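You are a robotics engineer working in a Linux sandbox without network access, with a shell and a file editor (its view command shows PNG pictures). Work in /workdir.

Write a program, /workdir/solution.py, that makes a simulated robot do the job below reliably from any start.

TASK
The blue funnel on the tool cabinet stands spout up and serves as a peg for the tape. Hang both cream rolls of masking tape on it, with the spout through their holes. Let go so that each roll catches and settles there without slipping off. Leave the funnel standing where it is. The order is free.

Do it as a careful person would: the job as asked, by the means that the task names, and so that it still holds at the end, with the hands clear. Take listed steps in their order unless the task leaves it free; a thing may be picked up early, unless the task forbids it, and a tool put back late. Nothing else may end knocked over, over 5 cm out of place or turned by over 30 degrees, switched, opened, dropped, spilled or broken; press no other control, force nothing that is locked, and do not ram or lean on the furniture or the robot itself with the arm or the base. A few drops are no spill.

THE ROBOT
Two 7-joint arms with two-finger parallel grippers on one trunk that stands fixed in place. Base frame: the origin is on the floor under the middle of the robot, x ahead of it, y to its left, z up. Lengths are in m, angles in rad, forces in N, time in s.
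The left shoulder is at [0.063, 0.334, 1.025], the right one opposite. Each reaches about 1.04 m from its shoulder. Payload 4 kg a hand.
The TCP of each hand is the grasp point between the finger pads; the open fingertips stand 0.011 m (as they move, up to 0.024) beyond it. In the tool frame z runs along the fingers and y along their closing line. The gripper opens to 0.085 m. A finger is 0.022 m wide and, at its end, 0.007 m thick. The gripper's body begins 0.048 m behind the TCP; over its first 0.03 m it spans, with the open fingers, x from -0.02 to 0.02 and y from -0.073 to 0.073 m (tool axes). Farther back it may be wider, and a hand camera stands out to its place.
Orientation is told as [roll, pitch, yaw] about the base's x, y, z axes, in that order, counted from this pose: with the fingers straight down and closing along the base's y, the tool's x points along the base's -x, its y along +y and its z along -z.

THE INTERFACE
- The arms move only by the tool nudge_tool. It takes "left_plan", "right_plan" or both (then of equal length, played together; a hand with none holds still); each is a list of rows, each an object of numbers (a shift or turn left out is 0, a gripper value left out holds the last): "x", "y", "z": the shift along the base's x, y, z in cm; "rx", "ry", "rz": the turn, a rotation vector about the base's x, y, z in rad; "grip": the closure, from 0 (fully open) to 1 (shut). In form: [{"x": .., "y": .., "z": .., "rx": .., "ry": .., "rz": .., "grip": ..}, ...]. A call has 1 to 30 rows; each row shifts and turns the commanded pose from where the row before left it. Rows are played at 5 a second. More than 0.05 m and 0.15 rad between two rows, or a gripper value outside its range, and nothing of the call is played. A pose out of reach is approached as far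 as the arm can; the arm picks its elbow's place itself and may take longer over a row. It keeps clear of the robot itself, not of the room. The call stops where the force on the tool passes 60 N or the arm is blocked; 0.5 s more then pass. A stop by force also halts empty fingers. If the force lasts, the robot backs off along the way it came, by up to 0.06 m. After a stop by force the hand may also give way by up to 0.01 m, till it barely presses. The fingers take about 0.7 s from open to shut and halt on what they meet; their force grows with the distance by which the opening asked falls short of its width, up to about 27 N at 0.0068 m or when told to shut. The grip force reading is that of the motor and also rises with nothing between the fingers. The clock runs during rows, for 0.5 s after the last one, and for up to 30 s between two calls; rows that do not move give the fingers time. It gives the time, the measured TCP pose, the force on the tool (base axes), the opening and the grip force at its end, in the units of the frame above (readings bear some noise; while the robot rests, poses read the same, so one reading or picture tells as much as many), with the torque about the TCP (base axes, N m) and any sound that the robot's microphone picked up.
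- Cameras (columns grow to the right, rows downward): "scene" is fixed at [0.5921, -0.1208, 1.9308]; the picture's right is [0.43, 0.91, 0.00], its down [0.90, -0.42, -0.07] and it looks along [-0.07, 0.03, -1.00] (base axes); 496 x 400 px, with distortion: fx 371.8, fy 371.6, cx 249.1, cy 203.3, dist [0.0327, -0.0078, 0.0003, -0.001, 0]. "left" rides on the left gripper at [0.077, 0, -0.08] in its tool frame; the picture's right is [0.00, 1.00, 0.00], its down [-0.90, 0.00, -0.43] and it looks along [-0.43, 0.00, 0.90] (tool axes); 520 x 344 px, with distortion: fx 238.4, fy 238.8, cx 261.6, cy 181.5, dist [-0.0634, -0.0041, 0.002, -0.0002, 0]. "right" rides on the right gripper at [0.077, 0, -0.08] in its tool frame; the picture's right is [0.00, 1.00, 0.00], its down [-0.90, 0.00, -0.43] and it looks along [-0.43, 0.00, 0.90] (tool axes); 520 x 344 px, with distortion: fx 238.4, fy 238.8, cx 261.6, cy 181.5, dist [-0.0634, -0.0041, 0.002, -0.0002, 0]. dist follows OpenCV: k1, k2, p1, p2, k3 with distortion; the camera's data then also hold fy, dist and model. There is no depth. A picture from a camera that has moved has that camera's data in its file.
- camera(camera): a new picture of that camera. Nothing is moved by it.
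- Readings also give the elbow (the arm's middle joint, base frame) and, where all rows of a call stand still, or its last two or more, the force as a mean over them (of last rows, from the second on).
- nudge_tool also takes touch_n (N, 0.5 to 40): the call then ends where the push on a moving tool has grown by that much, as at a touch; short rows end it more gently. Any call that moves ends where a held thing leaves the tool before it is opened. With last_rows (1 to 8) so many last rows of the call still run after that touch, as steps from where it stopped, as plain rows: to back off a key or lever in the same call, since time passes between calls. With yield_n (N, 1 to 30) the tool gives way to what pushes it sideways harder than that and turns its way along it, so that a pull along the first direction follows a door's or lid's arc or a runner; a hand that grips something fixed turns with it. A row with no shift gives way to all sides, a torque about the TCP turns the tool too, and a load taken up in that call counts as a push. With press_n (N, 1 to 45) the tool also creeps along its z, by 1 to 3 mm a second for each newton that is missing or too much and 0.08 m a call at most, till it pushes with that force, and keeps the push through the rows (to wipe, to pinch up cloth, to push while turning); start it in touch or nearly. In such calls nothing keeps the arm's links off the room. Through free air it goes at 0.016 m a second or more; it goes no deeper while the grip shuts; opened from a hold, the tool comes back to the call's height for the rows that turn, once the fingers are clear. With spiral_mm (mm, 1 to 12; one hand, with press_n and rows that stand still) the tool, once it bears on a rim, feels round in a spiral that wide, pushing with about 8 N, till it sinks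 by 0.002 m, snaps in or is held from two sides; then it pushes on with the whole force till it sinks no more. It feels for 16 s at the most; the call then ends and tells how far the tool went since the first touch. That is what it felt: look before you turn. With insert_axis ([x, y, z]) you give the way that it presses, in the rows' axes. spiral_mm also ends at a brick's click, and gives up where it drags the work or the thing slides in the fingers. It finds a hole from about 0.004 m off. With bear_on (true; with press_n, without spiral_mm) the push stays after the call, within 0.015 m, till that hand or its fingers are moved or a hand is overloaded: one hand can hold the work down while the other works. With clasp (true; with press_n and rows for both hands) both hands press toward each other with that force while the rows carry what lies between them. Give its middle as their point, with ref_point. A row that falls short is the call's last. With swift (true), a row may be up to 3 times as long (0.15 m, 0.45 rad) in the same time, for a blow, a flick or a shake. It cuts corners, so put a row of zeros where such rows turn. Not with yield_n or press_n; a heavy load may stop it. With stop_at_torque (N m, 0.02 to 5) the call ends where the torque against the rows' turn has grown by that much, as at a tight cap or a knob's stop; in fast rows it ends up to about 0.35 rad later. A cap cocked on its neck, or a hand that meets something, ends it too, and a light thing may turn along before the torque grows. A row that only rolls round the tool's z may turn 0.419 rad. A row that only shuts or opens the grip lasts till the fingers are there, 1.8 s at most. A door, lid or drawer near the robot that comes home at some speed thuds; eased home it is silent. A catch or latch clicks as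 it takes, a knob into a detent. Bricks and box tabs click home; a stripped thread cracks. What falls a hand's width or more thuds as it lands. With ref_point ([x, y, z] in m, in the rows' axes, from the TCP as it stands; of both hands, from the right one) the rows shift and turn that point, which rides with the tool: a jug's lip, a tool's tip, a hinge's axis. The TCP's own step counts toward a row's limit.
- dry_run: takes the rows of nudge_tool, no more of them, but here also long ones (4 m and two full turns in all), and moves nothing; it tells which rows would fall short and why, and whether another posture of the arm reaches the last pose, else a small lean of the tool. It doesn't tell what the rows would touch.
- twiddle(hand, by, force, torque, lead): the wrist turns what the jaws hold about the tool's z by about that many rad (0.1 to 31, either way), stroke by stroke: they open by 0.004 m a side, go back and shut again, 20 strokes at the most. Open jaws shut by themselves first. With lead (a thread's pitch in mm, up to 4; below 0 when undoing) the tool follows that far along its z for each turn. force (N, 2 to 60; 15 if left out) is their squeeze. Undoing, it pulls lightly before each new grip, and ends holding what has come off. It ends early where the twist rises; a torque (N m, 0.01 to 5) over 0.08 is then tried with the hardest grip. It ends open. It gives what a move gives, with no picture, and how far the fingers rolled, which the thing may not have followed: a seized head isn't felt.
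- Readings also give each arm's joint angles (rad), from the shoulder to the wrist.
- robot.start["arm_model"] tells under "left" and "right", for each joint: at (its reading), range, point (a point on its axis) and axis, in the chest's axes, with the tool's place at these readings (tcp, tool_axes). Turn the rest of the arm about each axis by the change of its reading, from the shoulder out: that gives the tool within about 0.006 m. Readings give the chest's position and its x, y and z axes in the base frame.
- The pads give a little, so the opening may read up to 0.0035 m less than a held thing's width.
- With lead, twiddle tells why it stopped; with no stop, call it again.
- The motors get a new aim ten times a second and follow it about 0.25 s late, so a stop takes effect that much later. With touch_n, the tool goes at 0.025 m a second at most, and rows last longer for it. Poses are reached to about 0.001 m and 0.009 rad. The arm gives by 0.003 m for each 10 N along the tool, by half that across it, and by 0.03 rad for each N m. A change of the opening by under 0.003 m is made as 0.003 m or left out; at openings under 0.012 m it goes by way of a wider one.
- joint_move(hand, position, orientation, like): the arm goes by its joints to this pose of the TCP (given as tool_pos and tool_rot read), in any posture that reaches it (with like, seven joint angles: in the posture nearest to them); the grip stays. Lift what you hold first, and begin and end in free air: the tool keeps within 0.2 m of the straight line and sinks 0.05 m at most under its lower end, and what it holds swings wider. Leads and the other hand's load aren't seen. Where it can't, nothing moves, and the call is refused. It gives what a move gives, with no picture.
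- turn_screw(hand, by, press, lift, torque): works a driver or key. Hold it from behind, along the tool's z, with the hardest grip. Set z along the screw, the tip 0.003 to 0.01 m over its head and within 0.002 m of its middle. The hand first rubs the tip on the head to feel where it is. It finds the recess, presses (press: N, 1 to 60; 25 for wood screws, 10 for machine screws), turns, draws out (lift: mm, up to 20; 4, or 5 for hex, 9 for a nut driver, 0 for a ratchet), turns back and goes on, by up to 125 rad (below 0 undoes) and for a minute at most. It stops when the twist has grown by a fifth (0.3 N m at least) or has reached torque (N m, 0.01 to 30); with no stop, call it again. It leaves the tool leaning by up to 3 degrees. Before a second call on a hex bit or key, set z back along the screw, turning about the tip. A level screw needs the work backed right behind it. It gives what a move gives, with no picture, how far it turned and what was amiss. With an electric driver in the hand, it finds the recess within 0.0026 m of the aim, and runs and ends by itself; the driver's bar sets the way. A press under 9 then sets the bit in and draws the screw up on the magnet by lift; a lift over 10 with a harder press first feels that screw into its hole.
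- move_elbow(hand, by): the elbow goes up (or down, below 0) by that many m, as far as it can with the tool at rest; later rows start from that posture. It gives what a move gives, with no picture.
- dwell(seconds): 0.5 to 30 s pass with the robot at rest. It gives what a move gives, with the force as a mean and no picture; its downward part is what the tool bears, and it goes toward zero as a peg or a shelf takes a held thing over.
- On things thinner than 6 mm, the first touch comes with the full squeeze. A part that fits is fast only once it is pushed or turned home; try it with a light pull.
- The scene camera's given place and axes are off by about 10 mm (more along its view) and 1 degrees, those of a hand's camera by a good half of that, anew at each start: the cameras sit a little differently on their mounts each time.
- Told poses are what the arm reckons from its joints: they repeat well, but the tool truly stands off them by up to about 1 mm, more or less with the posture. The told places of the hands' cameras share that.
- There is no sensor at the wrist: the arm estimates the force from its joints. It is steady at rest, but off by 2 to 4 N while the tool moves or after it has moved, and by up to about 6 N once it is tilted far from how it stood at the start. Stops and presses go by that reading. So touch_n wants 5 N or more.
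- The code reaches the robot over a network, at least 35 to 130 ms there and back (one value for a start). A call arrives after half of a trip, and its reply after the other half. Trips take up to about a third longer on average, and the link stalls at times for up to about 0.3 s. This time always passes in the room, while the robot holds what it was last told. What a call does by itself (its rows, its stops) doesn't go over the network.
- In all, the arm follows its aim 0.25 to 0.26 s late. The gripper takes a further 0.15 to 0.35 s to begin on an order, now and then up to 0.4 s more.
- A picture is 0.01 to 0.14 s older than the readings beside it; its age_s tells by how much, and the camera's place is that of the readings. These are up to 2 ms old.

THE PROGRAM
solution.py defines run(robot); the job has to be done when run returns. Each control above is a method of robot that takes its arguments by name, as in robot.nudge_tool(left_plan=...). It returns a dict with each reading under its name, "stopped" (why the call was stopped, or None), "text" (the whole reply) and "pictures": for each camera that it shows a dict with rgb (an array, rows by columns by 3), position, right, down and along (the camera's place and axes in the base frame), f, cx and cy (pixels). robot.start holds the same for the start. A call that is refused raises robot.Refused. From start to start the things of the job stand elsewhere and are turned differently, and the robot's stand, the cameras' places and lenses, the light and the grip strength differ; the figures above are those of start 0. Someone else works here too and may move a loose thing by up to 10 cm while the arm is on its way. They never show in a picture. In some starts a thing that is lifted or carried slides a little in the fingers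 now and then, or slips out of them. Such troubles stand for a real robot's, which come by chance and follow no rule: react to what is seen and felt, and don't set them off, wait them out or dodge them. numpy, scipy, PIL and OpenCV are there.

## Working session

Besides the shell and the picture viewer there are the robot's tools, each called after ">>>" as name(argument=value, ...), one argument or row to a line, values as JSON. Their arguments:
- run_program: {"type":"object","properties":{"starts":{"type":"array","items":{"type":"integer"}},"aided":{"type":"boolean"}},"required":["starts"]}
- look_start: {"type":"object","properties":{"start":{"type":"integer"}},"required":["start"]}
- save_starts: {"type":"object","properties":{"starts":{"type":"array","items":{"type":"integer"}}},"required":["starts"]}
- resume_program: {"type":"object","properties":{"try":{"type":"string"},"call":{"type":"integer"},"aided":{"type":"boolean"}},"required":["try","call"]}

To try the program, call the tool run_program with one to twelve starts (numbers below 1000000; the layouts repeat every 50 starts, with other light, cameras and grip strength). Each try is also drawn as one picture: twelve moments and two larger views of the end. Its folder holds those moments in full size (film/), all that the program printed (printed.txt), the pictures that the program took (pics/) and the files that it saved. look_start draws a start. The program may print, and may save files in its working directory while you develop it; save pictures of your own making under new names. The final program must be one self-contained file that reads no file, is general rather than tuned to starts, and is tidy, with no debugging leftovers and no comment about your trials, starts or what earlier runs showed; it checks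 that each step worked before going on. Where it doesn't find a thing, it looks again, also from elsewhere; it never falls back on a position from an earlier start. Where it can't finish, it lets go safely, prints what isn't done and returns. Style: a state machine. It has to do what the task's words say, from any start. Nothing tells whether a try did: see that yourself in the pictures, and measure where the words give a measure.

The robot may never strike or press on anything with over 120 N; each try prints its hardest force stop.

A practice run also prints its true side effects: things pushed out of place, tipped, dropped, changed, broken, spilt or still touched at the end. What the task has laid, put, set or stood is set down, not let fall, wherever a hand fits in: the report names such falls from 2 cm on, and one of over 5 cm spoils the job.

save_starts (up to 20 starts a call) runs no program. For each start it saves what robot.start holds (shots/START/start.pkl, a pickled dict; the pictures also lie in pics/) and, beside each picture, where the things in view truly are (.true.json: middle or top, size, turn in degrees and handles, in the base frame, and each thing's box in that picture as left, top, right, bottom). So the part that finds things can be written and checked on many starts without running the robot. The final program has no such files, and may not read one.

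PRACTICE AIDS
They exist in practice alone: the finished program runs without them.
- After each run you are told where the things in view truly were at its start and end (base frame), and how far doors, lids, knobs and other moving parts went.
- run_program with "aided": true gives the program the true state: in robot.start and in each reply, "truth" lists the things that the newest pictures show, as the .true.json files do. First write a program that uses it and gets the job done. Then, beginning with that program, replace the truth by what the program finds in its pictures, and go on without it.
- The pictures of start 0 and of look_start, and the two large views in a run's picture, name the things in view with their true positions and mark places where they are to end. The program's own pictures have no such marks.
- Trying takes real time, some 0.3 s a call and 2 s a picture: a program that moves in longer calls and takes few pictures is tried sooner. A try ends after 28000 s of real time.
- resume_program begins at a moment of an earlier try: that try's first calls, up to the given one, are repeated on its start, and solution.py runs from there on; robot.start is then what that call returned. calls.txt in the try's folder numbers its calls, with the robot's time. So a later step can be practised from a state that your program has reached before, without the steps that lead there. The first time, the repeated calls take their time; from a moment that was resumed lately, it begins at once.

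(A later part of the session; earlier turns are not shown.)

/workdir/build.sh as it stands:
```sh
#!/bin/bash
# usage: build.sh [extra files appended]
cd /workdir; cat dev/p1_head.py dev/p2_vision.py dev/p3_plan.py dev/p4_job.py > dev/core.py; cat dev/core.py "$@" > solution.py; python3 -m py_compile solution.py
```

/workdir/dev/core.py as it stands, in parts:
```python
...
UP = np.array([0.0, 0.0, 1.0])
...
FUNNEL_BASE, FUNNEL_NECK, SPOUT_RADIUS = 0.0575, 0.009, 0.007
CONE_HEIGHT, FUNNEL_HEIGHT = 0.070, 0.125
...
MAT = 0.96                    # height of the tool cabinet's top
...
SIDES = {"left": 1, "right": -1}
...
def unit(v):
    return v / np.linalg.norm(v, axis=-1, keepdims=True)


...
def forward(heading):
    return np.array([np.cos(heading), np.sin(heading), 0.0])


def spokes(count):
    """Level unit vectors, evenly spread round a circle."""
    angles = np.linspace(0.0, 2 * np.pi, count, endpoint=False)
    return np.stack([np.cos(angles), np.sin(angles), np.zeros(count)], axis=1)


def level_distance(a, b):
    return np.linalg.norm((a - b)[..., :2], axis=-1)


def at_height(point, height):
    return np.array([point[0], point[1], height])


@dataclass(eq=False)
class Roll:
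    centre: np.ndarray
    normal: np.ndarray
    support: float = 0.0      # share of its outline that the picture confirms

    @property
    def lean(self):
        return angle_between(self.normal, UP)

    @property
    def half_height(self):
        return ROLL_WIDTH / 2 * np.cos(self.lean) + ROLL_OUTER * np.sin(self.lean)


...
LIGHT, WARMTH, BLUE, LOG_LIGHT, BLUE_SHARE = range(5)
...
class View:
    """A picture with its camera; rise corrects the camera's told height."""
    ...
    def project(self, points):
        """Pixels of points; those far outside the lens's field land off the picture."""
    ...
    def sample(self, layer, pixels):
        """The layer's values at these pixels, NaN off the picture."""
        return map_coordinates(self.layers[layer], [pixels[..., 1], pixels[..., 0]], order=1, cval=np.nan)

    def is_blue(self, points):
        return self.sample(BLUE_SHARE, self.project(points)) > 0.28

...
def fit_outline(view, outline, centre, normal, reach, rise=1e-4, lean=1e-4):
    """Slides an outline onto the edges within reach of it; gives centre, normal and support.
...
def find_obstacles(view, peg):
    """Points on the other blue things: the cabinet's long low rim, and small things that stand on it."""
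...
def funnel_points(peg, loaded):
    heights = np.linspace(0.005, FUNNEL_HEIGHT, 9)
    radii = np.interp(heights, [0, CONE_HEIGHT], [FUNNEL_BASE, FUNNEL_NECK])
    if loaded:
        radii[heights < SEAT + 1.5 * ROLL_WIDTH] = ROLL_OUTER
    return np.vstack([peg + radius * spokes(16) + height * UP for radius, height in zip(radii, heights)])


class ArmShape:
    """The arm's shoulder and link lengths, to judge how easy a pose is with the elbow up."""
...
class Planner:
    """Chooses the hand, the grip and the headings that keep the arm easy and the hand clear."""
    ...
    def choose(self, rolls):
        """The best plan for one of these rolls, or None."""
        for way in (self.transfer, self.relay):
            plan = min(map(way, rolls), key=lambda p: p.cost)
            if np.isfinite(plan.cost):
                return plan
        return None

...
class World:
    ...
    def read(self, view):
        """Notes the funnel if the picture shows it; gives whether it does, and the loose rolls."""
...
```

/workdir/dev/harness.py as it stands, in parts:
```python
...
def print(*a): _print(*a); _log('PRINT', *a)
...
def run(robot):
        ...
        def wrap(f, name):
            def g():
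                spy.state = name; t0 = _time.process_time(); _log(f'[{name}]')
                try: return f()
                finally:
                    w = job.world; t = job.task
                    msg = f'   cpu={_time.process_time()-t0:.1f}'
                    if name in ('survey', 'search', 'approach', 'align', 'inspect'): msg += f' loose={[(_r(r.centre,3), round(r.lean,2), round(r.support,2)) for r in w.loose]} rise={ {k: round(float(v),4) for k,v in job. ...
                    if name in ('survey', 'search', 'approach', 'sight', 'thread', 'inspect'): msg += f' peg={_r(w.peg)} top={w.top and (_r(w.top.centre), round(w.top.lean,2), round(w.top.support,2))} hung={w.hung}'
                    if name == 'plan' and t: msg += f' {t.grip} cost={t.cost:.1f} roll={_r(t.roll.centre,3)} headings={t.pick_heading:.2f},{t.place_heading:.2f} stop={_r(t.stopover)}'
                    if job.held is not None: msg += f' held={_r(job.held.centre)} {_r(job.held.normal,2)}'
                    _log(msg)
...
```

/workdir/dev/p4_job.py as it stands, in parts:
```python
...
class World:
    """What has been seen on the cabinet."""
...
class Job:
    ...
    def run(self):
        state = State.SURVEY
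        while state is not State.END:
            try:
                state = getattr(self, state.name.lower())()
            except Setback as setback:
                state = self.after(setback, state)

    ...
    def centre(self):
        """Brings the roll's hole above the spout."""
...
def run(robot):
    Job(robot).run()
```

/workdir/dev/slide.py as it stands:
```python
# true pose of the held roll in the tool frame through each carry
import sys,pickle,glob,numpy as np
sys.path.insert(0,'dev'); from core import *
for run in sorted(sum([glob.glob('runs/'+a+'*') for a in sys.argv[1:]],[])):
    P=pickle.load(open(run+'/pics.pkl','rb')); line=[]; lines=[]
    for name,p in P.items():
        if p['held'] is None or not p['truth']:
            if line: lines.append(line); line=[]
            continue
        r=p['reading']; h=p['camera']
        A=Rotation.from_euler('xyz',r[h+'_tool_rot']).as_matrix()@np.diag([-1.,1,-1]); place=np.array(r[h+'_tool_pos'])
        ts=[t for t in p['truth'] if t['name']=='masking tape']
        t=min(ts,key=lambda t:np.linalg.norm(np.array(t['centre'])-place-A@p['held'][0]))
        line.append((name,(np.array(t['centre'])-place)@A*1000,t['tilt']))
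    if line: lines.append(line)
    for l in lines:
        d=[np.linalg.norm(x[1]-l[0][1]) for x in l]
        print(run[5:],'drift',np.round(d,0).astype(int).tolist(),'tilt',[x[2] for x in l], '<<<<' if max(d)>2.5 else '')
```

```bash
cd /workdir; grep -n "class Roll" dev/p*.py; python3 - <<'E'
import glob
def edit(p,a,b):
    s=open(p).read(); assert s.count(a)==1,(p,s.count(a),a); open(p,'w').write(s.replace(a,b))
f=[p for p in glob.glob('dev/p?_*.py') if 'class Roll:' in open(p).read()][0]
edit(f,'''@dataclass(eq=False)
class Roll:''','''def cone_radius(height):
    return np.interp(height, [0.0, CONE_HEIGHT], [FUNNEL_BASE, FUNNEL_NECK])


@dataclass(eq=False)
class Roll:''')
edit('dev/p3_plan.py',"radii = np.interp(heights, [0, CONE_HEIGHT], [FUNNEL_BASE, FUNNEL_NECK])","radii = cone_radius(heights)")
edit('dev/harness.py',"'sight', 'thread', 'inspect')","'sight', 'centre', 'thread', 'inspect')")
E
cat > dev/lint.py <<'E'
# undefined globals, unknown self.attributes, unused names, long lines
import ast,builtins,symtable,sys,re
src=open('dev/core.py').read(); top=symtable.symtable(src,'c','exec')
defined={s.get_name() for s in top.get_symbols() if s.is_assigned() or s.is_imported() or s.is_namespace()}
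used=set()
def walk(t):
    for s in t.get_symbols():
        if s.is_global() and s.is_referenced():
            used.add(s.get_name())
            if s.get_name() not in defined and not hasattr(builtins,s.get_name()): print('UNDEFINED',s.get_name(),'in',t.get_name())
        if t.get_type()=='function' and s.is_local() and not s.is_referenced() and s.get_name() not in('_','self') and not any(c.lookup(s.get_name()) for c in t.get_children() if s.get_name() in c.get_identifiers()): print('unused local',s.get_name(),'in',t.get_name())
    for c in t.get_children(): walk(c)
walk(top)
print('unused globals:',sorted(defined-used-{'run'}))
tree=ast.parse(src)
attrs={n.attr for n in ast.walk(tree) if isinstance(n,ast.Attribute) and isinstance(n.ctx,ast.Store)}|{n.name for n in ast.walk(tree) if isinstance(n,ast.FunctionDef)}|{n.target.id for n in ast.walk(tree) if isinstance(n,ast.AnnAssign)}
for n in ast.walk(tree):
    if isinstance(n,ast.Attribute) and isinstance(n.ctx,ast.Load):
        b=ast.unparse(n.value)
        if b.split('.')[-1] in('self','arms','world','task','planner','grip') and n.attr not in attrs: print('UNKNOWN',b,n.attr,n.lineno)
for i,l in enumerate(src.splitlines(),1):
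    if len(l)>120: print('long',i,len(l))
E
echo 'python3 dev/lint.py' >> build.sh; ./build.sh dev/harness.py; python3 dev/slide.py 009
```

```text
dev/p2_vision.py:37:class Roll:
unused local shifted in ring_spots
unused local view in find_rolls
unused local .0 in genexpr
unused local peg in funnel_points
unused local .0 in genexpr
unused local .0 in genexpr
unused local grip in glide
unused local way in glide
unused local .0 in genexpr
unused local .0 in genexpr
unused local rests in park
unused local hand in make_room_for
unused local .0 in genexpr
unused local others in look_at_roll
unused local .0 in genexpr
unused local flank in follow_funnel
unused globals: []
009_start11 drift [0, 1, 1, 0] tilt [0, 0, 0, 0] 
009_start12 drift [0, 1, 1, 1] tilt [0, 0, 0, 0] 
009_start13 drift [0, 1, 1, 1] tilt [0, 0, 0, 0] 
009_start14 drift [0, 0, 0, 1] tilt [0, 1, 0, 1] 
009_start15 drift [0, 1, 1, 1] tilt [0, 0, 0, 0] 
009_start16 drift [0, 1, 0, 1] tilt [0, 0, 1, 1] 
009_start17 drift [0, 1, 1, 1] tilt [0, 0, 0, 1] 
009_start18 drift [0, 1, 1, 1] tilt [0, 0, 0, 0] 
009_start19 drift [0, 0, 0, 1] tilt [0, 0, 0, 0] 
009_start20 drift [0, 1, 1, 1] tilt [0, 0, 0, 0] 
009_start21 drift [0, 1, 1, 1] tilt [0, 0, 0, 0] 
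009_start4 drift [0, 1, 1, 1] tilt [0, 1, 1, 1] 
```

```bash
cd /workdir; sed -i "/unused local/d" dev/lint.py; ./build.sh dev/harness.py; grep -c cone_radius solution.py
```

```text
unused globals: []
3
```

>>> run_program(
  starts=[54,61,62,63,64,65,66,67,68,23,29,22],
  aided=true,
)

```text
start 54: the program ran to its end; ended at 80 s after 54 calls; force stops 0; side effects: none; picture: runs/010_start54/film.png
truly, at the start (base frame, m): masking tape middle [0.482, -0.034, 0.972], turned 6.0 degrees; funnel middle [0.713, 0.234, 1.022], turned -155.0 degrees; masking tape middle [0.498, 0.245, 0.972], turned -172.0 degrees; top tool cabinet drawer middle [0.518, 0.0, 0.863], slid to 0.0 (shut 0.0, open 0.375)
truly, at the end (base frame, m): masking tape middle [0.723, 0.239, 1.03], turned 70.0 degrees; funnel middle [0.713, 0.232, 1.022], turned -154.0 degrees; masking tape middle [0.721, 0.237, 1.005], turned 175.0 degrees
truly, parts that move: top tool cabinet drawer slides from 0 (shut) to 375 (open) mm: 0 at the start, 0 to 0 on the way, 0 at the end; second tool cabinet drawer slides from 0 (shut) to 375 (open) mm: 0 at the start, 0 to 0 on the way, 0 at the end; third tool cabinet drawer slides from 0 (shut) to 375 (open) mm: 0 at the start, 0 to 0 on the way, 0 at the end
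align: the roll has moved
Both rolls hang on the funnel.

start 61: the program ran to its end; ended at 75 s after 48 calls; force stops 0; side effects: none; picture: runs/010_start61/film.png
truly, at the start (base frame, m): masking tape middle [0.588, 0.056, 0.972], turned -28.0 degrees; funnel middle [0.745, 0.067, 1.022], turned 87.0 degrees; masking tape middle [0.743, 0.226, 0.972], turned -101.0 degrees
truly, at the end (base frame, m): masking tape middle [0.744, 0.059, 1.03], turned -30.0 degrees; funnel middle [0.744, 0.069, 1.022], turned 87.0 degrees; masking tape middle [0.744, 0.059, 1.005], turned -123.0 degrees
truly, parts that move: top tool cabinet drawer slides from 0 (shut) to 375 (open) mm: 0 at the start, 0 to 0 on the way, 0 at the end; second tool cabinet drawer slides from 0 (shut) to 375 (open) mm: 0 at the start, 0 to 0 on the way, 0 at the end; third tool cabinet drawer slides from 0 (shut) to 375 (open) mm: 0 at the start, 0 to 0 on the way, 0 at the end
Both rolls hang on the funnel.

start 62: the program ran to its end; ended at 84 s after 54 calls; force stops 0; side effects: none; picture: runs/010_start62/film.png
truly, at the start (base frame, m): masking tape middle [0.533, -0.042, 0.972], turned 164.0 degrees; funnel middle [0.724, 0.177, 1.022], turned -96.0 degrees; masking tape middle [0.571, 0.188, 0.972], turned -96.0 degrees; top tool cabinet drawer middle [0.568, 0.05, 0.863], slid to 0.0 (shut 0.0, open 0.375)
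truly, at the end (base frame, m): masking tape middle [0.725, 0.188, 1.005], turned -158.0 degrees; funnel middle [0.724, 0.178, 1.022], turned -98.0 degrees; masking tape middle [0.725, 0.19, 1.03], turned -76.0 degrees; left supply cupboard door middle [0.459, -0.738, 0.92], turned to 0.0 degrees (shut 0.0, open 105.0)
truly, parts that move: top tool cabinet drawer slides from 0 (shut) to 375 (open) mm: 0 at the start, 0 to 0 on the way, 0 at the end; left supply cupboard door turns from 0 (shut) to 105 (open) degrees: 0 at the start, 0 to 0 on the way, 0 at the end; second tool cabinet drawer slides from 0 (shut) to 375 (open) mm: 0 at the start, 0 to 0 on the way, 0 at the end; third tool cabinet drawer slides from 0 (shut) to 375 (open) mm: 0 at the start, 0 to 0 on the way, 0 at the end
align: the roll has moved
Both rolls hang on the funnel.

start 63: the program ran to its end; ended at 96 s after 59 calls; force stops 0; side effects: none; picture: runs/010_start63/film.png
truly, at the start (base frame, m): masking tape middle [0.57, -0.138, 0.972], turned 116.0 degrees; funnel middle [0.57, 0.045, 1.022], turned 146.0 degrees; masking tape middle [0.536, 0.219, 0.972], turned -82.0 degrees; top tool cabinet drawer middle [0.568, 0.0, 0.863], slid to 0.0 (shut 0.0, open 0.375)
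truly, at the end (base frame, m): masking tape middle [0.578, 0.04, 1.031], turned 122.0 degrees; funnel middle [0.569, 0.046, 1.022], turned 146.0 degrees; masking tape middle [0.578, 0.039, 1.006], turned -85.0 degrees
truly, parts that move: top tool cabinet drawer slides from 0 (shut) to 375 (open) mm: 0 at the start, 0 to 0 on the way, 0 at the end; second tool cabinet drawer slides from 0 (shut) to 375 (open) mm: 0 at the start, 0 to 0 on the way, 0 at the end; third tool cabinet drawer slides from 0 (shut) to 375 (open) mm: 0 at the start, 0 to 0 on the way, 0 at the end
align: the roll has moved
Both rolls hang on the funnel.

start 64: the program ran to its end; ended at 89 s after 55 calls; force stops 0; side effects: none; picture: runs/010_start64/film.png
truly, at the start (base frame, m): masking tape middle [0.676, -0.117, 0.972], turned 4.0 degrees; funnel middle [0.734, 0.047, 1.022], turned -174.0 degrees; masking tape middle [0.558, 0.138, 0.972], turned 66.0 degrees; left supply cupboard door middle [0.509, -0.788, 0.92], turned to 0.0 degrees (shut 0.0, open 105.0)
truly, at the end (base frame, m): masking tape middle [0.745, 0.048, 1.005], turned 7.0 degrees; funnel middle [0.736, 0.046, 1.022], turned -173.0 degrees; masking tape middle [0.746, 0.048, 1.03], turned 51.0 degrees
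truly, parts that move: left supply cupboard door turns from 0 (shut) to 105 (open) degrees: 0 at the start, 0 to 0 on the way, 0 at the end; top tool cabinet drawer slides from 0 (shut) to 375 (open) mm: 0 at the start, 0 to 0 on the way, 0 at the end; second tool cabinet drawer slides from 0 (shut) to 375 (open) mm: 0 at the start, 0 to 0 on the way, 0 at the end; third tool cabinet drawer slides from 0 (shut) to 375 (open) mm: 0 at the start, 0 to 0 on the way, 0 at the end
align: the roll has moved
Both rolls hang on the funnel.

start 65: the program ran to its end; ended at 78 s after 48 calls; force stops 0; side effects: none; picture: runs/010_start65/film.png
truly, at the start (base frame, m): masking tape middle [0.627, -0.062, 0.972], turned 178.0 degrees; funnel middle [0.663, -0.233, 1.022], turned 151.0 degrees; masking tape middle [0.619, 0.124, 0.972], turned -71.0 degrees
truly, at the end (base frame, m): masking tape middle [0.673, -0.237, 1.031], turned 176.0 degrees; funnel middle [0.663, -0.23, 1.022], turned 151.0 degrees; masking tape middle [0.672, -0.237, 1.006], turned -99.0 degrees
truly, parts that move: top tool cabinet drawer slides from 0 (shut) to 375 (open) mm: 0 at the start, 0 to 0 on the way, 0 at the end; second tool cabinet drawer slides from 0 (shut) to 375 (open) mm: 0 at the start, 0 to 0 on the way, 0 at the end; third tool cabinet drawer slides from 0 (shut) to 375 (open) mm: 0 at the start, 0 to 0 on the way, 0 at the end
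Both rolls hang on the funnel.

start 66: the program ran to its end; ended at 82 s after 49 calls; force stops 0; side effects: none; picture: runs/010_start66/film.png
truly, at the start (base frame, m): masking tape middle [0.52, -0.117, 0.972], turned -166.0 degrees; funnel middle [0.76, 0.065, 1.022], turned 27.0 degrees; masking tape middle [0.575, 0.249, 0.972], turned -73.0 degrees; top tool cabinet drawer middle [0.518, 0.0, 0.863], slid to 0.0 (shut 0.0, open 0.375)
truly, at the end (base frame, m): masking tape middle [0.753, 0.06, 1.03], turned -131.0 degrees; funnel middle [0.76, 0.065, 1.022], turned 27.0 degrees; masking tape middle [0.751, 0.058, 1.005], turned -92.0 degrees
truly, parts that move: top tool cabinet drawer slides from 0 (shut) to 375 (open) mm: 0 at the start, 0 to 0 on the way, 0 at the end; second tool cabinet drawer slides from 0 (shut) to 375 (open) mm: 0 at the start, 0 to 0 on the way, 0 at the end; third tool cabinet drawer slides from 0 (shut) to 375 (open) mm: 0 at the start, 0 to 0 on the way, 0 at the end
Both rolls hang on the funnel.

start 67: the program ran to its end; ended at 83 s after 49 calls; force stops 0; side effects: none; picture: runs/010_start67/film.png
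truly, at the start (base frame, m): masking tape middle [0.525, -0.109, 0.972], turned -105.0 degrees; funnel middle [0.823, -0.016, 1.022], turned -87.0 degrees; masking tape middle [0.685, 0.157, 0.972], turned -28.0 degrees; top tool cabinet drawer middle [0.568, 0.0, 0.863], slid to 0.0 (shut 0.0, open 0.375)
truly, at the end (base frame, m): masking tape middle [0.824, -0.007, 1.03], turned -57.0 degrees; funnel middle [0.823, -0.017, 1.022], turned -88.0 degrees; masking tape middle [0.823, -0.007, 1.005], turned -58.0 degrees
truly, parts that move: top tool cabinet drawer slides from 0 (shut) to 375 (open) mm: 0 at the start, 0 to 0 on the way, 0 at the end; second tool cabinet drawer slides from 0 (shut) to 375 (open) mm: 0 at the start, 0 to 0 on the way, 0 at the end; third tool cabinet drawer slides from 0 (shut) to 375 (open) mm: 0 at the start, 0 to 0 on the way, 0 at the end
Both rolls hang on the funnel.

start 68: the program ran to its end; ended at 81 s after 49 calls; force stops 0; side effects: none; picture: runs/010_start68/film.png
truly, at the start (base frame, m): masking tape middle [0.635, -0.287, 0.972], turned -6.0 degrees; funnel middle [0.742, -0.066, 1.022], turned 11.0 degrees; masking tape middle [0.727, 0.129, 0.972], turned 154.0 degrees; left supply cupboard door middle [0.509, -0.838, 0.92], turned to 0.0 degrees (shut 0.0, open 105.0)
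truly, at the end (base frame, m): masking tape middle [0.731, -0.068, 1.007], turned 25.0 degrees; funnel middle [0.741, -0.065, 1.022], turned 11.0 degrees; masking tape middle [0.731, -0.068, 1.032], turned 143.0 degrees
truly, parts that move: left supply cupboard door turns from 0 (shut) to 105 (open) degrees: 0 at the start, 0 to 0 on the way, 0 at the end; top tool cabinet drawer slides from 0 (shut) to 375 (open) mm: 0 at the start, 0 to 0 on the way, 0 at the end; second tool cabinet drawer slides from 0 (shut) to 375 (open) mm: 0 at the start, 0 to 0 on the way, 0 at the end; third tool cabinet drawer slides from 0 (shut) to 375 (open) mm: 0 at the start, 0 to 0 on the way, 0 at the end
Both rolls hang on the funnel.

start 23: the program ran to its end; ended at 79 s after 48 calls; force stops 0; side effects: none; picture: runs/010_start23/film.png
truly, at the start (base frame, m): masking tape middle [0.659, -0.209, 0.972], turned 97.0 degrees; funnel middle [0.854, 0.145, 1.022], turned -3.0 degrees; masking tape middle [0.605, -0.028, 0.972], turned 17.0 degrees; left supply cupboard door middle [0.509, -0.788, 0.92], turned to 0.0 degrees (shut 0.0, open 105.0)
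truly, at the end (base frame, m): masking tape middle [0.842, 0.144, 1.006], turned 122.0 degrees; funnel middle [0.853, 0.143, 1.022], turned -3.0 degrees; masking tape middle [0.842, 0.146, 1.031], turned 12.0 degrees
truly, parts that move: left supply cupboard door turns from 0 (shut) to 105 (open) degrees: 0 at the start, 0 to 0 on the way, 0 at the end; top tool cabinet drawer slides from 0 (shut) to 375 (open) mm: 0 at the start, 0 to 0 on the way, 0 at the end; second tool cabinet drawer slides from 0 (shut) to 375 (open) mm: 0 at the start, 0 to 0 on the way, 0 at the end; third tool cabinet drawer slides from 0 (shut) to 375 (open) mm: 0 at the start, 0 to 0 on the way, 0 at the end
Both rolls hang on the funnel.

start 29: the program ran to its end; ended at 98 s after 62 calls; force stops 0; side effects: none; picture: runs/010_start29/film.png
truly, at the start (base frame, m): masking tape middle [0.717, -0.241, 0.972], turned 33.0 degrees; funnel middle [0.839, 0.166, 1.022], turned -85.0 degrees; masking tape middle [0.579, 0.223, 0.972], turned -46.0 degrees; left supply cupboard door middle [0.509, -0.788, 0.92], turned to 0.0 degrees (shut 0.0, open 105.0)
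truly, at the end (base frame, m): masking tape middle [0.842, 0.174, 1.031], turned 82.0 degrees; funnel middle [0.841, 0.168, 1.022], turned -84.0 degrees; masking tape middle [0.841, 0.177, 1.007], turned -10.0 degrees
truly, parts that move: left supply cupboard door turns from 0 (shut) to 105 (open) degrees: 0 at the start, 0 to 0 on the way, 0 at the end; top tool cabinet drawer slides from 0 (shut) to 375 (open) mm: 0 at the start, 0 to 0 on the way, 0 at the end; second tool cabinet drawer slides from 0 (shut) to 375 (open) mm: 0 at the start, 0 to 0 on the way, 0 at the end; third tool cabinet drawer slides from 0 (shut) to 375 (open) mm: 0 at the start, 0 to 0 on the way, 0 at the end
align: the roll has moved
centre: the spout isn't in the roll's hole
centre: the spout isn't in the roll's hole
Both rolls hang on the funnel.

start 22: the program ran to its end; ended at 85 s after 54 calls; force stops 0; side effects: none; picture: runs/010_start22/film.png
truly, at the start (base frame, m): masking tape middle [0.582, -0.132, 0.972], turned 15.0 degrees; funnel middle [0.791, 0.1, 1.022], turned 71.0 degrees; masking tape middle [0.529, 0.197, 0.972], turned 120.0 degrees; top tool cabinet drawer middle [0.568, -0.05, 0.863], slid to 0.0 (shut 0.0, open 0.375)
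truly, at the end (base frame, m): masking tape middle [0.789, 0.091, 1.005], turned 44.0 degrees; funnel middle [0.791, 0.099, 1.022], turned 71.0 degrees; masking tape middle [0.788, 0.091, 1.03], turned 106.0 degrees
truly, parts that move: top tool cabinet drawer slides from 0 (shut) to 375 (open) mm: 0 at the start, 0 to 0 on the way, 0 at the end; second tool cabinet drawer slides from 0 (shut) to 375 (open) mm: 0 at the start, 0 to 0 on the way, 0 at the end; third tool cabinet drawer slides from 0 (shut) to 375 (open) mm: 0 at the start, 0 to 0 on the way, 0 at the end
align: the roll has moved
Both rolls hang on the funnel.
```

```bash
cd /workdir; python3 dev/slide.py 010 | grep '<<<'; grep -n -B6 -A1 "PRINT centre" runs/010_start29/log.txt | cut -c1-230; grep -h "Grip(" runs/010_start29/log.txt; python3 - <<'E'
import pickle
n=[k for k in pickle.load(open('runs/010_start29/pics.pkl','rb')) if 'centre' in k or 'thread' in k]
print(n)
import subprocess; subprocess.run(['python3','dev/ov.py']+['010_start29:'+k for k in n[-4:]])
E
```

```text
010_start54 drift [0, 4, 4, 4, 3] tilt [0, 4, 0, 0, 0] <<<<
85-   pic 18sight left [('mask', [0.662, 0.175, 1.116], 0), ('funn', [0.841, 0.168, 1.022], 0), ('mask', [0.841, 0.176, 1.007], 3)]
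86-   cpu=0.4 peg=[0.8456, 0.1762, 0.96] top=([0.8456, 0.1762, 1.0077], 0.06, 0.78) hung=1 held=[-0.0111, -0.0465, 0.0213] [0.78, -0.0, -0.62]
87-[centre]
88-   t=70.0 left rows=9 p=[0.836, 0.13, 1.1367] F=[0.8, -0.7, -4.0] w=0.0191 gf=38.5 q=[0.36, 0.66, 0.01, 1.01, 0.47, 0.66, -0.61] elbow=[0.3, 0.24, 1.36]   
89-   pic 19centre left [('mask', [0.843, 0.176, 1.116], 0), ('funn', [0.841, 0.168, 1.022], 0), ('mask', [0.841, 0.176, 1.007], 3)]
90-   cpu=0.1 peg=[0.8456, 0.1762, 0.96] top=([0.8456, 0.1762, 1.0077], 0.06, 0.78) hung=1 held=[-0.0107, -0.0467, 0.0212] [0.78, -0.0, -0.62]
91:PRINT centre: the spout isn't in the roll's hole
92-[sight]
--
94-   pic 20sight left [('mask', [0.662, 0.175, 1.116], 0), ('funn', [0.841, 0.168, 1.022], 0), ('mask', [0.841, 0.176, 1.007], 3)]
95-   cpu=0.4 peg=[0.8456, 0.1761, 0.96] top=([0.8456, 0.1761, 1.0078], 0.06, 0.78) hung=1 held=[-0.011, -0.0465, 0.0211] [0.78, -0.0, -0.62]
96-[centre]
97-   t=75.4 left rows=9 p=[0.836, 0.1297, 1.1368] F=[-0.8, 0.1, -2.8] w=0.0191 gf=38.7 q=[0.35, 0.66, -0.01, 1.0, 0.48, 0.67, -0.61] elbow=[0.3, 0.25, 1.36]   
98-   pic 21centre left [('mask', [0.843, 0.176, 1.116], 0), ('funn', [0.841, 0.168, 1.022], 0), ('mask', [0.841, 0.176, 1.007], 3)]
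99-   cpu=0.1 peg=[0.8456, 0.1761, 0.96] top=([0.8456, 0.1761, 1.0078], 0.06, 0.78) hung=1 held=[-0.0106, -0.0467, 0.0213] [0.78, -0.0, -0.62]
100:PRINT centre: the spout isn't in the roll's hole
101-[sight]
   cpu=0.3 Grip(hand='left', tilt=0.7, side=1) cost=0.2 roll=[0.568, 0.205, 0.972] headings=-0.05,-0.23 stop=None
   cpu=0.3 Grip(hand='left', tilt=0.7, side=-1) cost=0.4 roll=[0.624, 0.153, 0.972] headings=-0.51,0.00 stop=None
   cpu=0.1 Grip(hand='left', tilt=0.9, side=1) cost=2.4 roll=[0.718, -0.246, 0.972] headings=-0.92,0.00 stop=None
['10centre', '11thread', '19centre', '21centre', '23centre', '24thread']
```

View /workdir/m.png

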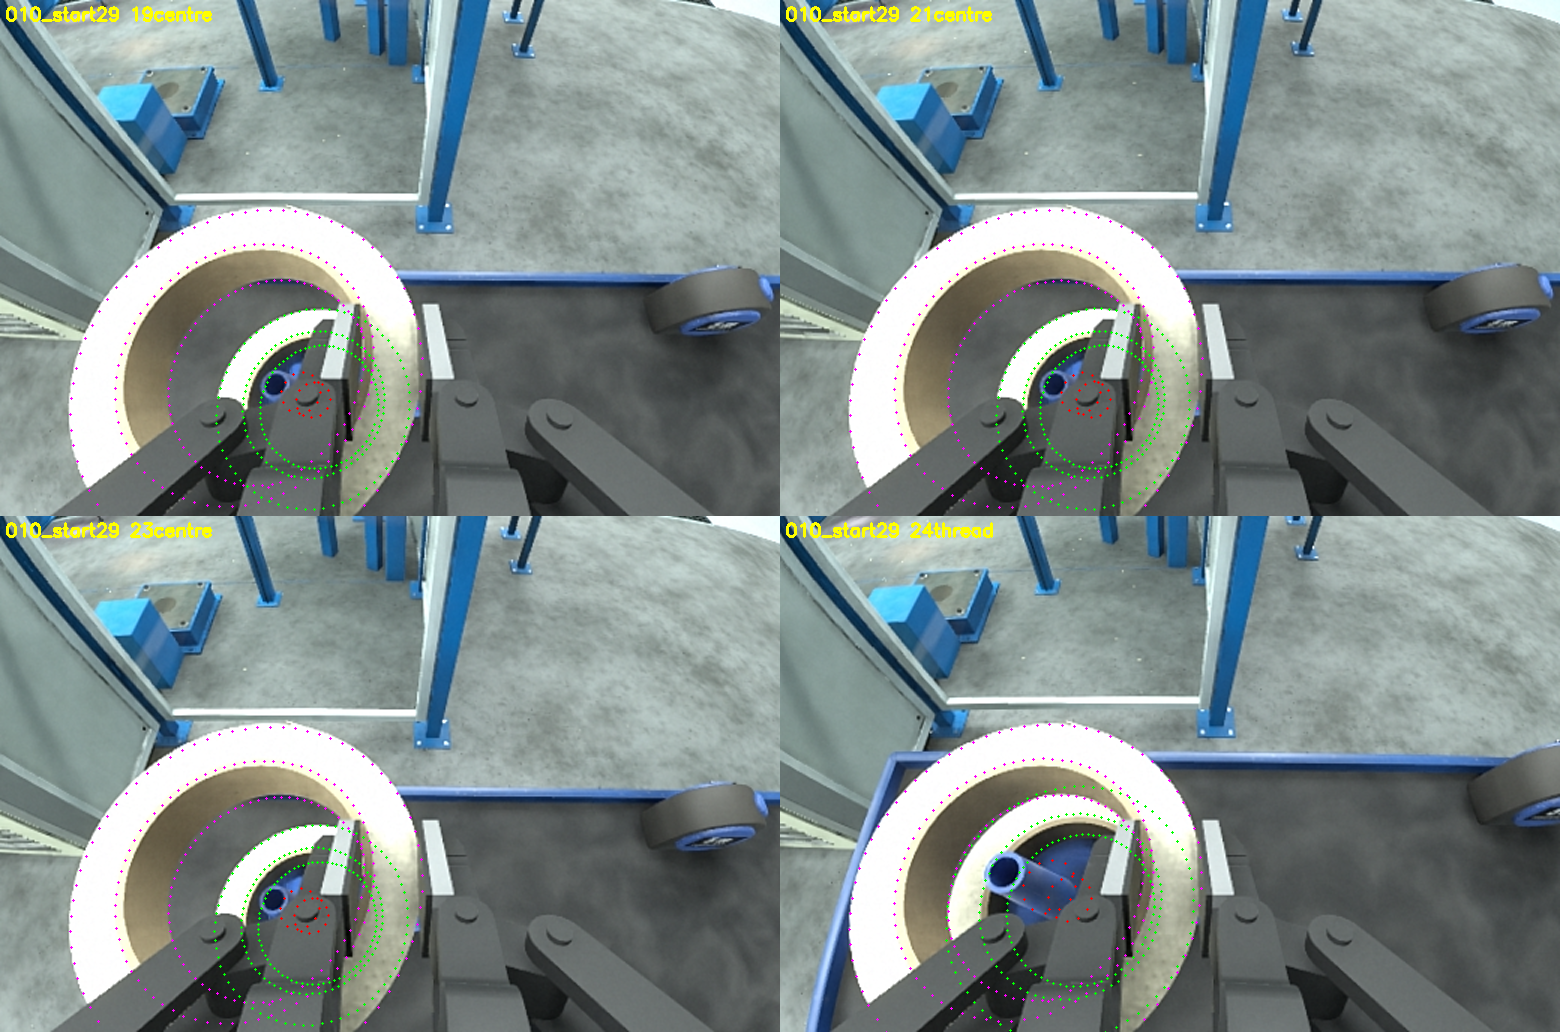

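```bash
cd /workdir; grep -n -A12 "^\[lift" runs/010_start54/log.txt | cut -c1-200 | tail -16; cat dev/t3.py; cat > dev/t5.py <<'E'
# planner coverage with displaced rolls
import sys,pickle,json,glob,numpy as np,collections
sys.path.insert(0,'dev'); from core import *
from multiprocessing import Pool
def one(n):
    rng=np.random.default_rng(n); st=pickle.load(open(f'shots/{n}/start.pkl','rb'))
    w=World(); v=View(st['pictures']['scene']); _,loose=w.read(v); w.loose=[r for r in loose if r.support>0.5][:2]
    w.rim,w.clutter=find_obstacles(v,w.peg); P=Planner({h:ArmShape(st,h) for h in SIDES},w); out=[]
    base=[r.centre.copy() for r in w.loose]
    lo,hi=np.percentile(w.rim,1,axis=0),np.percentile(w.rim,99,axis=0); lo[0]=hi[0]-0.46
    rolls=list(w.loose)
    for k in range(12):
        i=k%2; 
        while True:
            c=base[i]+rng.uniform(0.04,0.1)*forward(rng.uniform(0,6.28))
            if level_distance(c,w.peg)>0.116 and level_distance(c,base[1-i])>0.114 and np.all(c[:2]>lo[:2]+0.062) and np.all(c[:2]<hi[:2]-0.062) and (not len(w.clutter) or level_distance(w.clutter,c).min()>0.06): break
        rolls[i].centre=c; rolls[1-i].centre=base[1-i]
        w.loose=rolls; w.top=None; p=P.choose(rolls); res=[p]
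        if p is not None:
            rest=[r for r in rolls if r is not p.roll]; w.loose=rest; w.top=Roll(w.peg+0.045*UP,UP); res.append(P.choose(rest))
        for p in res: out.append((n,None if p is None else ('relay' if p.stopover is not None else p.grip.tilt),None if p is None else round(p.cost,1),None if p is None else np.round(p.roll.centre[:2],2).tolist(),np.round(w.peg[:2],2).tolist()))
    return out
if __name__=='__main__':
    with Pool(4) as pool: R=sum(pool.map(one,range(30)),[])
    print(collections.Counter(r[1] for r in R))
    for r in sorted(R,key=lambda r:-(r[2] if r[2] is not None else 1e9))[:25]: print(r)
E
nproc; time python3 dev/t5.py
```

```text
34-   pic 7centre left [('mask', [0.482, -0.034, 0.972], 0), ('funn', [0.713, 0.234, 1.022], 0), ('mask', [0.726, 0.236, 1.115], 1)]
35-   cpu=0.1 peg=[0.7335, 0.2425, 0.96] top=None hung=0 held=[-0.0006, -0.0511, 0.0291] [0.64, 0.01, -0.76]
--
78:[lift]
79-   pic 16lift left [('mask', [0.467, -0.12, 0.972], 0), ('funn', [0.713, 0.232, 1.022], 0), ('mask', [0.721, 0.238, 1.005], 2)]
80-   t=57.7 left rows=10 p=[0.5015, -0.0884, 1.1386] F=[-0.5, 0.1, -0.5] w=0.0177 gf=23.4 q=[0.04, 0.38, -0.86, 1.46, 0.17, 0.74, 0.19] elbow=[0.21, 0.33, 1.42]   
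81-   pic 17lift left [('mask', [0.467, -0.119, 1.111], 4), ('funn', [0.713, 0.232, 1.022], 0), ('mask', [0.721, 0.238, 1.005], 2)]
82-   cpu=0.1 held=[-0.0037, 0.0395, 0.0327] [0.64, 0.06, -0.76]
83-[sight]
84-   t=61.5 left rows=16 p=[0.5413, 0.3095, 1.1394] F=[-0.2, -0.5, 0.8] w=0.0177 gf=22.5 q=[-0.73, -0.04, -0.61, 1.83, -0.36, 0.7, 0.43] elbow=[0.04, 0.32, 1.45]   
85-   pic 18sight left [('mask', [0.544, 0.262, 1.115], 0), ('funn', [0.713, 0.232, 1.022], 0), ('mask', [0.721, 0.238, 1.005], 2)]
86-   cpu=0.4 peg=[0.7318, 0.2386, 0.96] top=([0.7318, 0.2386, 1.0037], 0.05, 0.86) hung=1 held=[-0.0036, 0.0405, 0.0331] [0.64, 0.06, -0.76]
87-[centre]
88-   t=64.3 left rows=9 p=[0.7197, 0.2823, 1.1399] F=[-1.8, 1.1, 0.9] w=0.0177 gf=23.1 q=[-0.35, 0.43, -0.56, 1.31, 0.21, 0.76, -0.08] elbow=[0.22, 0.4, 1.41]   
89-   pic 19centre left [('mask', [0.723, 0.235, 1.116], 0), ('funn', [0.713, 0.232, 1.022], 0), ('mask', [0.721, 0.238, 1.005], 2)]
90-   cpu=0.1 peg=[0.7314, 0.2403, 0.96] top=([0.7314, 0.2403, 1.0037], 0.05, 0.86) hung=1 held=[-0.0037, 0.0404, 0.0328] [0.64, 0.06, -0.76]
import sys,json,pickle,time
sys.path.insert(0,'dev')
from core import *
np.set_printoptions(precision=3,suppress=True)
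for i in range(30):
    s=pickle.load(open(f'shots/{i}/start.pkl','rb'))
    t0=time.time(); w=World(); v=View(s['pictures']['scene']); _,w.loose=w.read(v); w.rim,w.clutter=find_obstacles(v,w.peg); t1=time.time()
    P=Planner({h:ArmShape(s,h) for h in SIDES},w)
    out=[]
    for r in w.loose:
        p=P.choose([r]); sh=P.shapes[p.grip.hand]
        out.append(f"{r.centre[:2]} s={r.support:.2f} {p.grip.hand} {p.grip.tilt} {p.grip.side} turn={p.pick_heading-sh.bearing(r.centre):.1f},{p.place_heading-sh.bearing(w.peg):.1f} c={p.cost:.1f} {'' if p.stopover is None else p.stopover}")
    print(i,f'{t1-t0:.1f}s {time.time()-t1:.1f}s',w.peg[:2],len(w.rim),len(w.clutter)//18,out)
2
Still running in the background as job /tmp/bash_jobs.1000/28b83aeea4db (pid 2490).
```

```bash
cd /workdir; kill -- -$(cat /tmp/bash_jobs.1000/28b83aeea4db/pid); sed -i 's/        while True:/        for _ in range(200):/; s/lo\[0\]=hi\[0\]-0.46/lo[0]=hi[0]-0.46 if hi[0]-lo[0]>0.3 else 0.39/; s/Pool(4)/Pool(2)/; s/range(12):/range(8):/' dev/t5.py; python3 - <<'E'
s=open('dev/t5.py').read()
s=s.replace("        rolls[i].centre=c;","        else: print('skip',n,i,np.round(lo,2),np.round(hi,2)); continue\n        rolls[i].centre=c;")
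open('dev/t5.py','w').write(s)
E
export OMP_NUM_THREADS=1 OPENBLAS_NUM_THREADS=1; time timeout 500 python3 dev/t5.py
```

```text
skip 19 0 [ 0.61 -0.35  0.97] [1.07 0.54 0.97]
skip 19 0 [ 0.61 -0.35  0.97] [1.07 0.54 0.97]
skip 19 0 [ 0.61 -0.35  0.97] [1.07 0.54 0.97]
skip 19 0 [ 0.61 -0.35  0.97] [1.07 0.54 0.97]
Counter({0.7: 457, 0.8: 9, 0.9: 5, 0.6: 1})
(29, 0.9, np.float64(2.4), [0.7, -0.26], [0.83, 0.16])
(29, 0.9, np.float64(2.4), [0.7, -0.26], [0.83, 0.16])
(29, 0.9, np.float64(2.4), [0.7, -0.26], [0.83, 0.16])
(29, 0.9, np.float64(2.4), [0.7, -0.26], [0.83, 0.16])
(23, 0.9, np.float64(2.1), [0.69, -0.27], [0.83, 0.15])
(5, 0.7, np.float64(2.0), [0.74, 0.33], [0.52, 0.18])
(7, 0.7, np.float64(1.8), [0.59, 0.23], [0.81, 0.17])
(7, 0.7, np.float64(1.8), [0.59, 0.23], [0.81, 0.17])
(7, 0.7, np.float64(1.8), [0.59, 0.23], [0.81, 0.17])
(7, 0.7, np.float64(1.8), [0.59, 0.23], [0.81, 0.17])
(29, 0.8, np.float64(1.4), [0.73, -0.19], [0.83, 0.16])
(29, 0.8, np.float64(1.1), [0.66, -0.27], [0.83, 0.16])
(5, 0.7, np.float64(0.9), [0.72, 0.32], [0.52, 0.18])
(17, 0.7, np.float64(0.7), [0.56, -0.06], [0.81, -0.03])
(17, 0.7, np.float64(0.7), [0.51, -0.13], [0.81, -0.03])
(17, 0.7, np.float64(0.7), [0.6, -0.12], [0.81, -0.03])
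(17, 0.7, np.float64(0.7), [0.51, -0.13], [0.81, -0.03])
(17, 0.7, np.float64(0.7), [0.56, -0.13], [0.81, -0.03])
(17, 0.7, np.float64(0.7), [0.51, -0.13], [0.81, -0.03])
(17, 0.8, np.float64(0.7), [0.76, 0.16], [0.81, -0.03])
(17, 0.7, np.float64(0.7), [0.53, -0.1], [0.81, -0.03])
(17, 0.7, np.float64(0.7), [0.51, -0.13], [0.81, -0.03])
(28, 0.8, np.float64(0.7), [0.79, -0.07], [0.73, 0.21])
(2, 0.7, np.float64(0.6), [0.61, -0.31], [0.78, 0.02])
(2, 0.7, np.float64(0.6), [0.65, -0.29], [0.78, 0.02])
real	1m1.818s
user	1m58.293s
sys	0m0.911s
```

```bash
cd /workdir; cat > dev/t6.py <<'E'
import sys,pickle,glob,numpy as np
sys.path.insert(0,'dev'); from core import *
def mouth(view,peg,R=0.0058,r=0.003,reach=0.015):
    steps=np.arange(-reach,reach,0.0005)
    grid=at_height(peg,MAT+FUNNEL_HEIGHT)+np.stack(np.meshgrid(steps,steps,[0.0]),axis=-1).reshape(-1,3)
    ring,hole=(view.sample(BLUE,view.project(grid[:,None]+rad*spokes(16))) for rad in (R,r))
    c=np.nan_to_num(ring-hole)
    score=np.clip(c/0.25,-1,1).mean(axis=1)+0.1*c.mean(axis=1)
    return grid[score.argmax()],score.max(),c[score.argmax()].mean()
rows=[];rng=np.random.default_rng(0)
for run in sorted(sum([glob.glob('runs/'+a+'*') for a in sys.argv[1:]],[])):
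    P=pickle.load(open(run+'/pics.pkl','rb'))
    for name,p in list(P.items())[:26]:
        if p['state'] not in('thread','centre'): continue
        v=View(p,p['rise']); r=p['reading']; h=p['camera']
        A=Rotation.from_euler('xyz',r[h+'_tool_rot']).as_matrix()@np.diag([-1.,1,-1]); place=np.array(r[h+'_tool_pos'])
        c=place+A@p['held'][0]; peg=p['peg']
        away=unit(at_height(c-place,0))[:2]; ahead=unit(A[:2,2])
        f,s,cc=mouth(v,peg)
        T={t['name']:t for t in p['truth']}; ft=T['funnel']; ax=np.array(ft['centre'][:2])-0.01*np.array([np.cos(np.radians(ft['yaw'])),np.sin(np.radians(ft['yaw']))])
        tr=max([t for t in p['truth'] if t['name']=='masking tape'],key=lambda t:t['centre'][2])
        rel=(f-c)[:2]-(ax-np.array(tr['centre'][:2]))
        false=max(mouth(v,peg+rng.uniform(0.03,0.08)*forward(rng.uniform(0,6.3)))[1] for _ in range(6))
        rows.append((run[5:],name,p['top'] is not None,c[2]>1.1,s,cc,rel@away*1000,rel@ahead*1000,false,np.linalg.norm((f-peg)[:2])*1000))
for top in (0,1):
    for hi in (1,0):
        a=np.array([r[4:] for r in rows if r[2]==top and r[3]==hi])
        print('top',top,'high',hi,len(a),'score min/mean',a[:,0].min().round(2),a[:,0].mean().round(2),'contrast',a[:,1].min().round(2),a[:,1].mean().round(2),'away',a[:,2].mean().round(1),a[:,2].std().round(1),'ahead',a[:,3].mean().round(1),a[:,3].std().round(1),'false max',a[:,4].max().round(2),'shift max',a[:,5].max().round(1))
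for r in sorted(rows,key=lambda r:r[4])[:8]: print(r[:4],np.round(r[4:],2))
E
python3 dev/t6.py 007 008 009 010
```

```text
top 0 high 1 40 score min/mean 0.65 0.96 contrast 0.16 0.34 away 0.7 0.8 ahead 0.3 0.6 false max 0.69 shift max 7.2
top 0 high 0 20 score min/mean 0.68 0.86 contrast 0.18 0.26 away -1.7 2.7 ahead 0.7 3.0 false max 0.75 shift max 20.5
top 1 high 1 23 score min/mean 0.4 0.74 contrast 0.1 0.21 away 0.2 1.1 ahead 0.6 2.3 false max 0.5 shift max 8.9
top 1 high 0 20 score min/mean 0.58 0.79 contrast 0.15 0.22 away -1.0 0.4 ahead -0.1 0.6 false max 0.75 shift max 6.7
('010_start29', '19centre', True, np.True_) [ 0.4   0.1   3.96 11.02  0.44  8.94]
('010_start29', '21centre', True, np.True_) [0.45 0.11 0.74 1.45 0.28 2.92]
('010_start29', '23centre', True, np.True_) [0.57 0.16 0.12 1.23 0.3  2.69]
('008_start1', '17thread', True, np.False_) [ 0.58  0.16 -0.9  -0.07  0.47  1.12]
('008_start10', '16thread', True, np.True_) [0.58 0.15 1.18 0.23 0.31 6.18]
('010_start29', '24thread', True, np.False_) [ 0.58  0.15 -1.01  0.1   0.46  2.69]
('008_start9', '18thread', True, np.False_) [ 0.6   0.15 -0.81 -0.55  0.09  3.54]
('008_start10', '18thread', True, np.True_) [0.6  0.16 1.81 0.18 0.06 6.08]
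```

```bash
cd /workdir; cat > dev/t7.py <<'E'
import sys,pickle,glob,numpy as np
sys.path.insert(0,'dev'); from core import *
def test(v,peg,top):
    if top is None: f,_,s=fit_outline(v,funnel_outline,peg,UP,0.008)
    else: f,_,s=fit_outline(v,roll_outline,at_height(peg,top[0][2]),top[1],0.008)
    tip=at_height(f,MAT+FUNNEL_HEIGHT)+np.vstack([0.004*spokes(8),0.008*spokes(16)])
    return s,v.is_blue(tip).mean(),np.linalg.norm((f-peg)[:2])
rows=[];F=[];rng=np.random.default_rng(0)
for run in sorted(sum([glob.glob('runs/'+a+'*') for a in sys.argv[1:]],[])):
    P=pickle.load(open(run+'/pics.pkl','rb'))
    for name,p in list(P.items())[:26]:
        if p['state'] not in('thread','centre'): continue
        v=View(p,p['rise']); r=p['reading']; h=p['camera']
        A=Rotation.from_euler('xyz',r[h+'_tool_rot']).as_matrix()@np.diag([-1.,1,-1]); place=np.array(r[h+'_tool_pos'])
        c=place+A@p['held'][0]; peg=p['peg']
        rows.append((run[5:],name,p['top'] is not None,c[2]>1.1,*test(v,peg,p['top'])))
        for _ in range(4): F.append((p['top'] is not None,c[2]>1.1,*test(v,peg+rng.uniform(0.03,0.1)*forward(rng.uniform(0,6.3)),p['top'])))
for top in (0,1):
    for hi in (1,0):
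        a=np.array([r[4:] for r in rows if r[2]==top and r[3]==hi]); f=np.array([r[2:] for r in F if r[0]==top and r[1]==hi])
        print('top',top,'high',hi,len(a),'support',np.percentile(a[:,0],[0,50]).round(2),'blue',np.percentile(a[:,1],[0,10,50]).round(2),'| false support',np.percentile(f[:,0],[50,90,100]).round(2),'blue',np.percentile(f[:,1],[50,90,100]).round(2),'accepted',np.mean((f[:,0]>0.1)&(f[:,1]>0.3)).round(2))
for r in sorted(rows,key=lambda r:r[5])[:5]: print(r[:4],np.round(r[4:],3))
E
python3 dev/t7.py 007 008 009 010
```

```text
top 0 high 1 40 support [0.25 0.3 ] blue [0.88 0.88 1.  ] | false support [0.   0.02 0.17] blue [0.   0.08 0.54] accepted 0.01
top 0 high 0 20 support [0.17 0.23] blue [0.25 0.33 0.42] | false support [0.   0.02 0.06] blue [0.   0.33 0.88] accepted 0.0
top 1 high 1 23 support [0.22 0.43] blue [0.58 0.67 0.79] | false support [0.05 0.08 0.12] blue [0.   0.12 0.54] accepted 0.0
top 1 high 0 20 support [0.2  0.29] blue [0.38 0.41 0.54] | false support [0.03 0.08 0.14] blue [0.   0.13 0.42] accepted 0.0
('008_start5', '11thread', False, np.False_) [0.19  0.25  0.001]
('008_start3', '8thread', False, np.False_) [0.167 0.333 0.   ]
('010_start22', '11thread', False, np.False_) [0.226 0.333 0.   ]
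('010_start54', '8thread', False, np.False_) [0.214 0.333 0.001]
('010_start66', '8thread', False, np.False_) [0.226 0.333 0.001]
```

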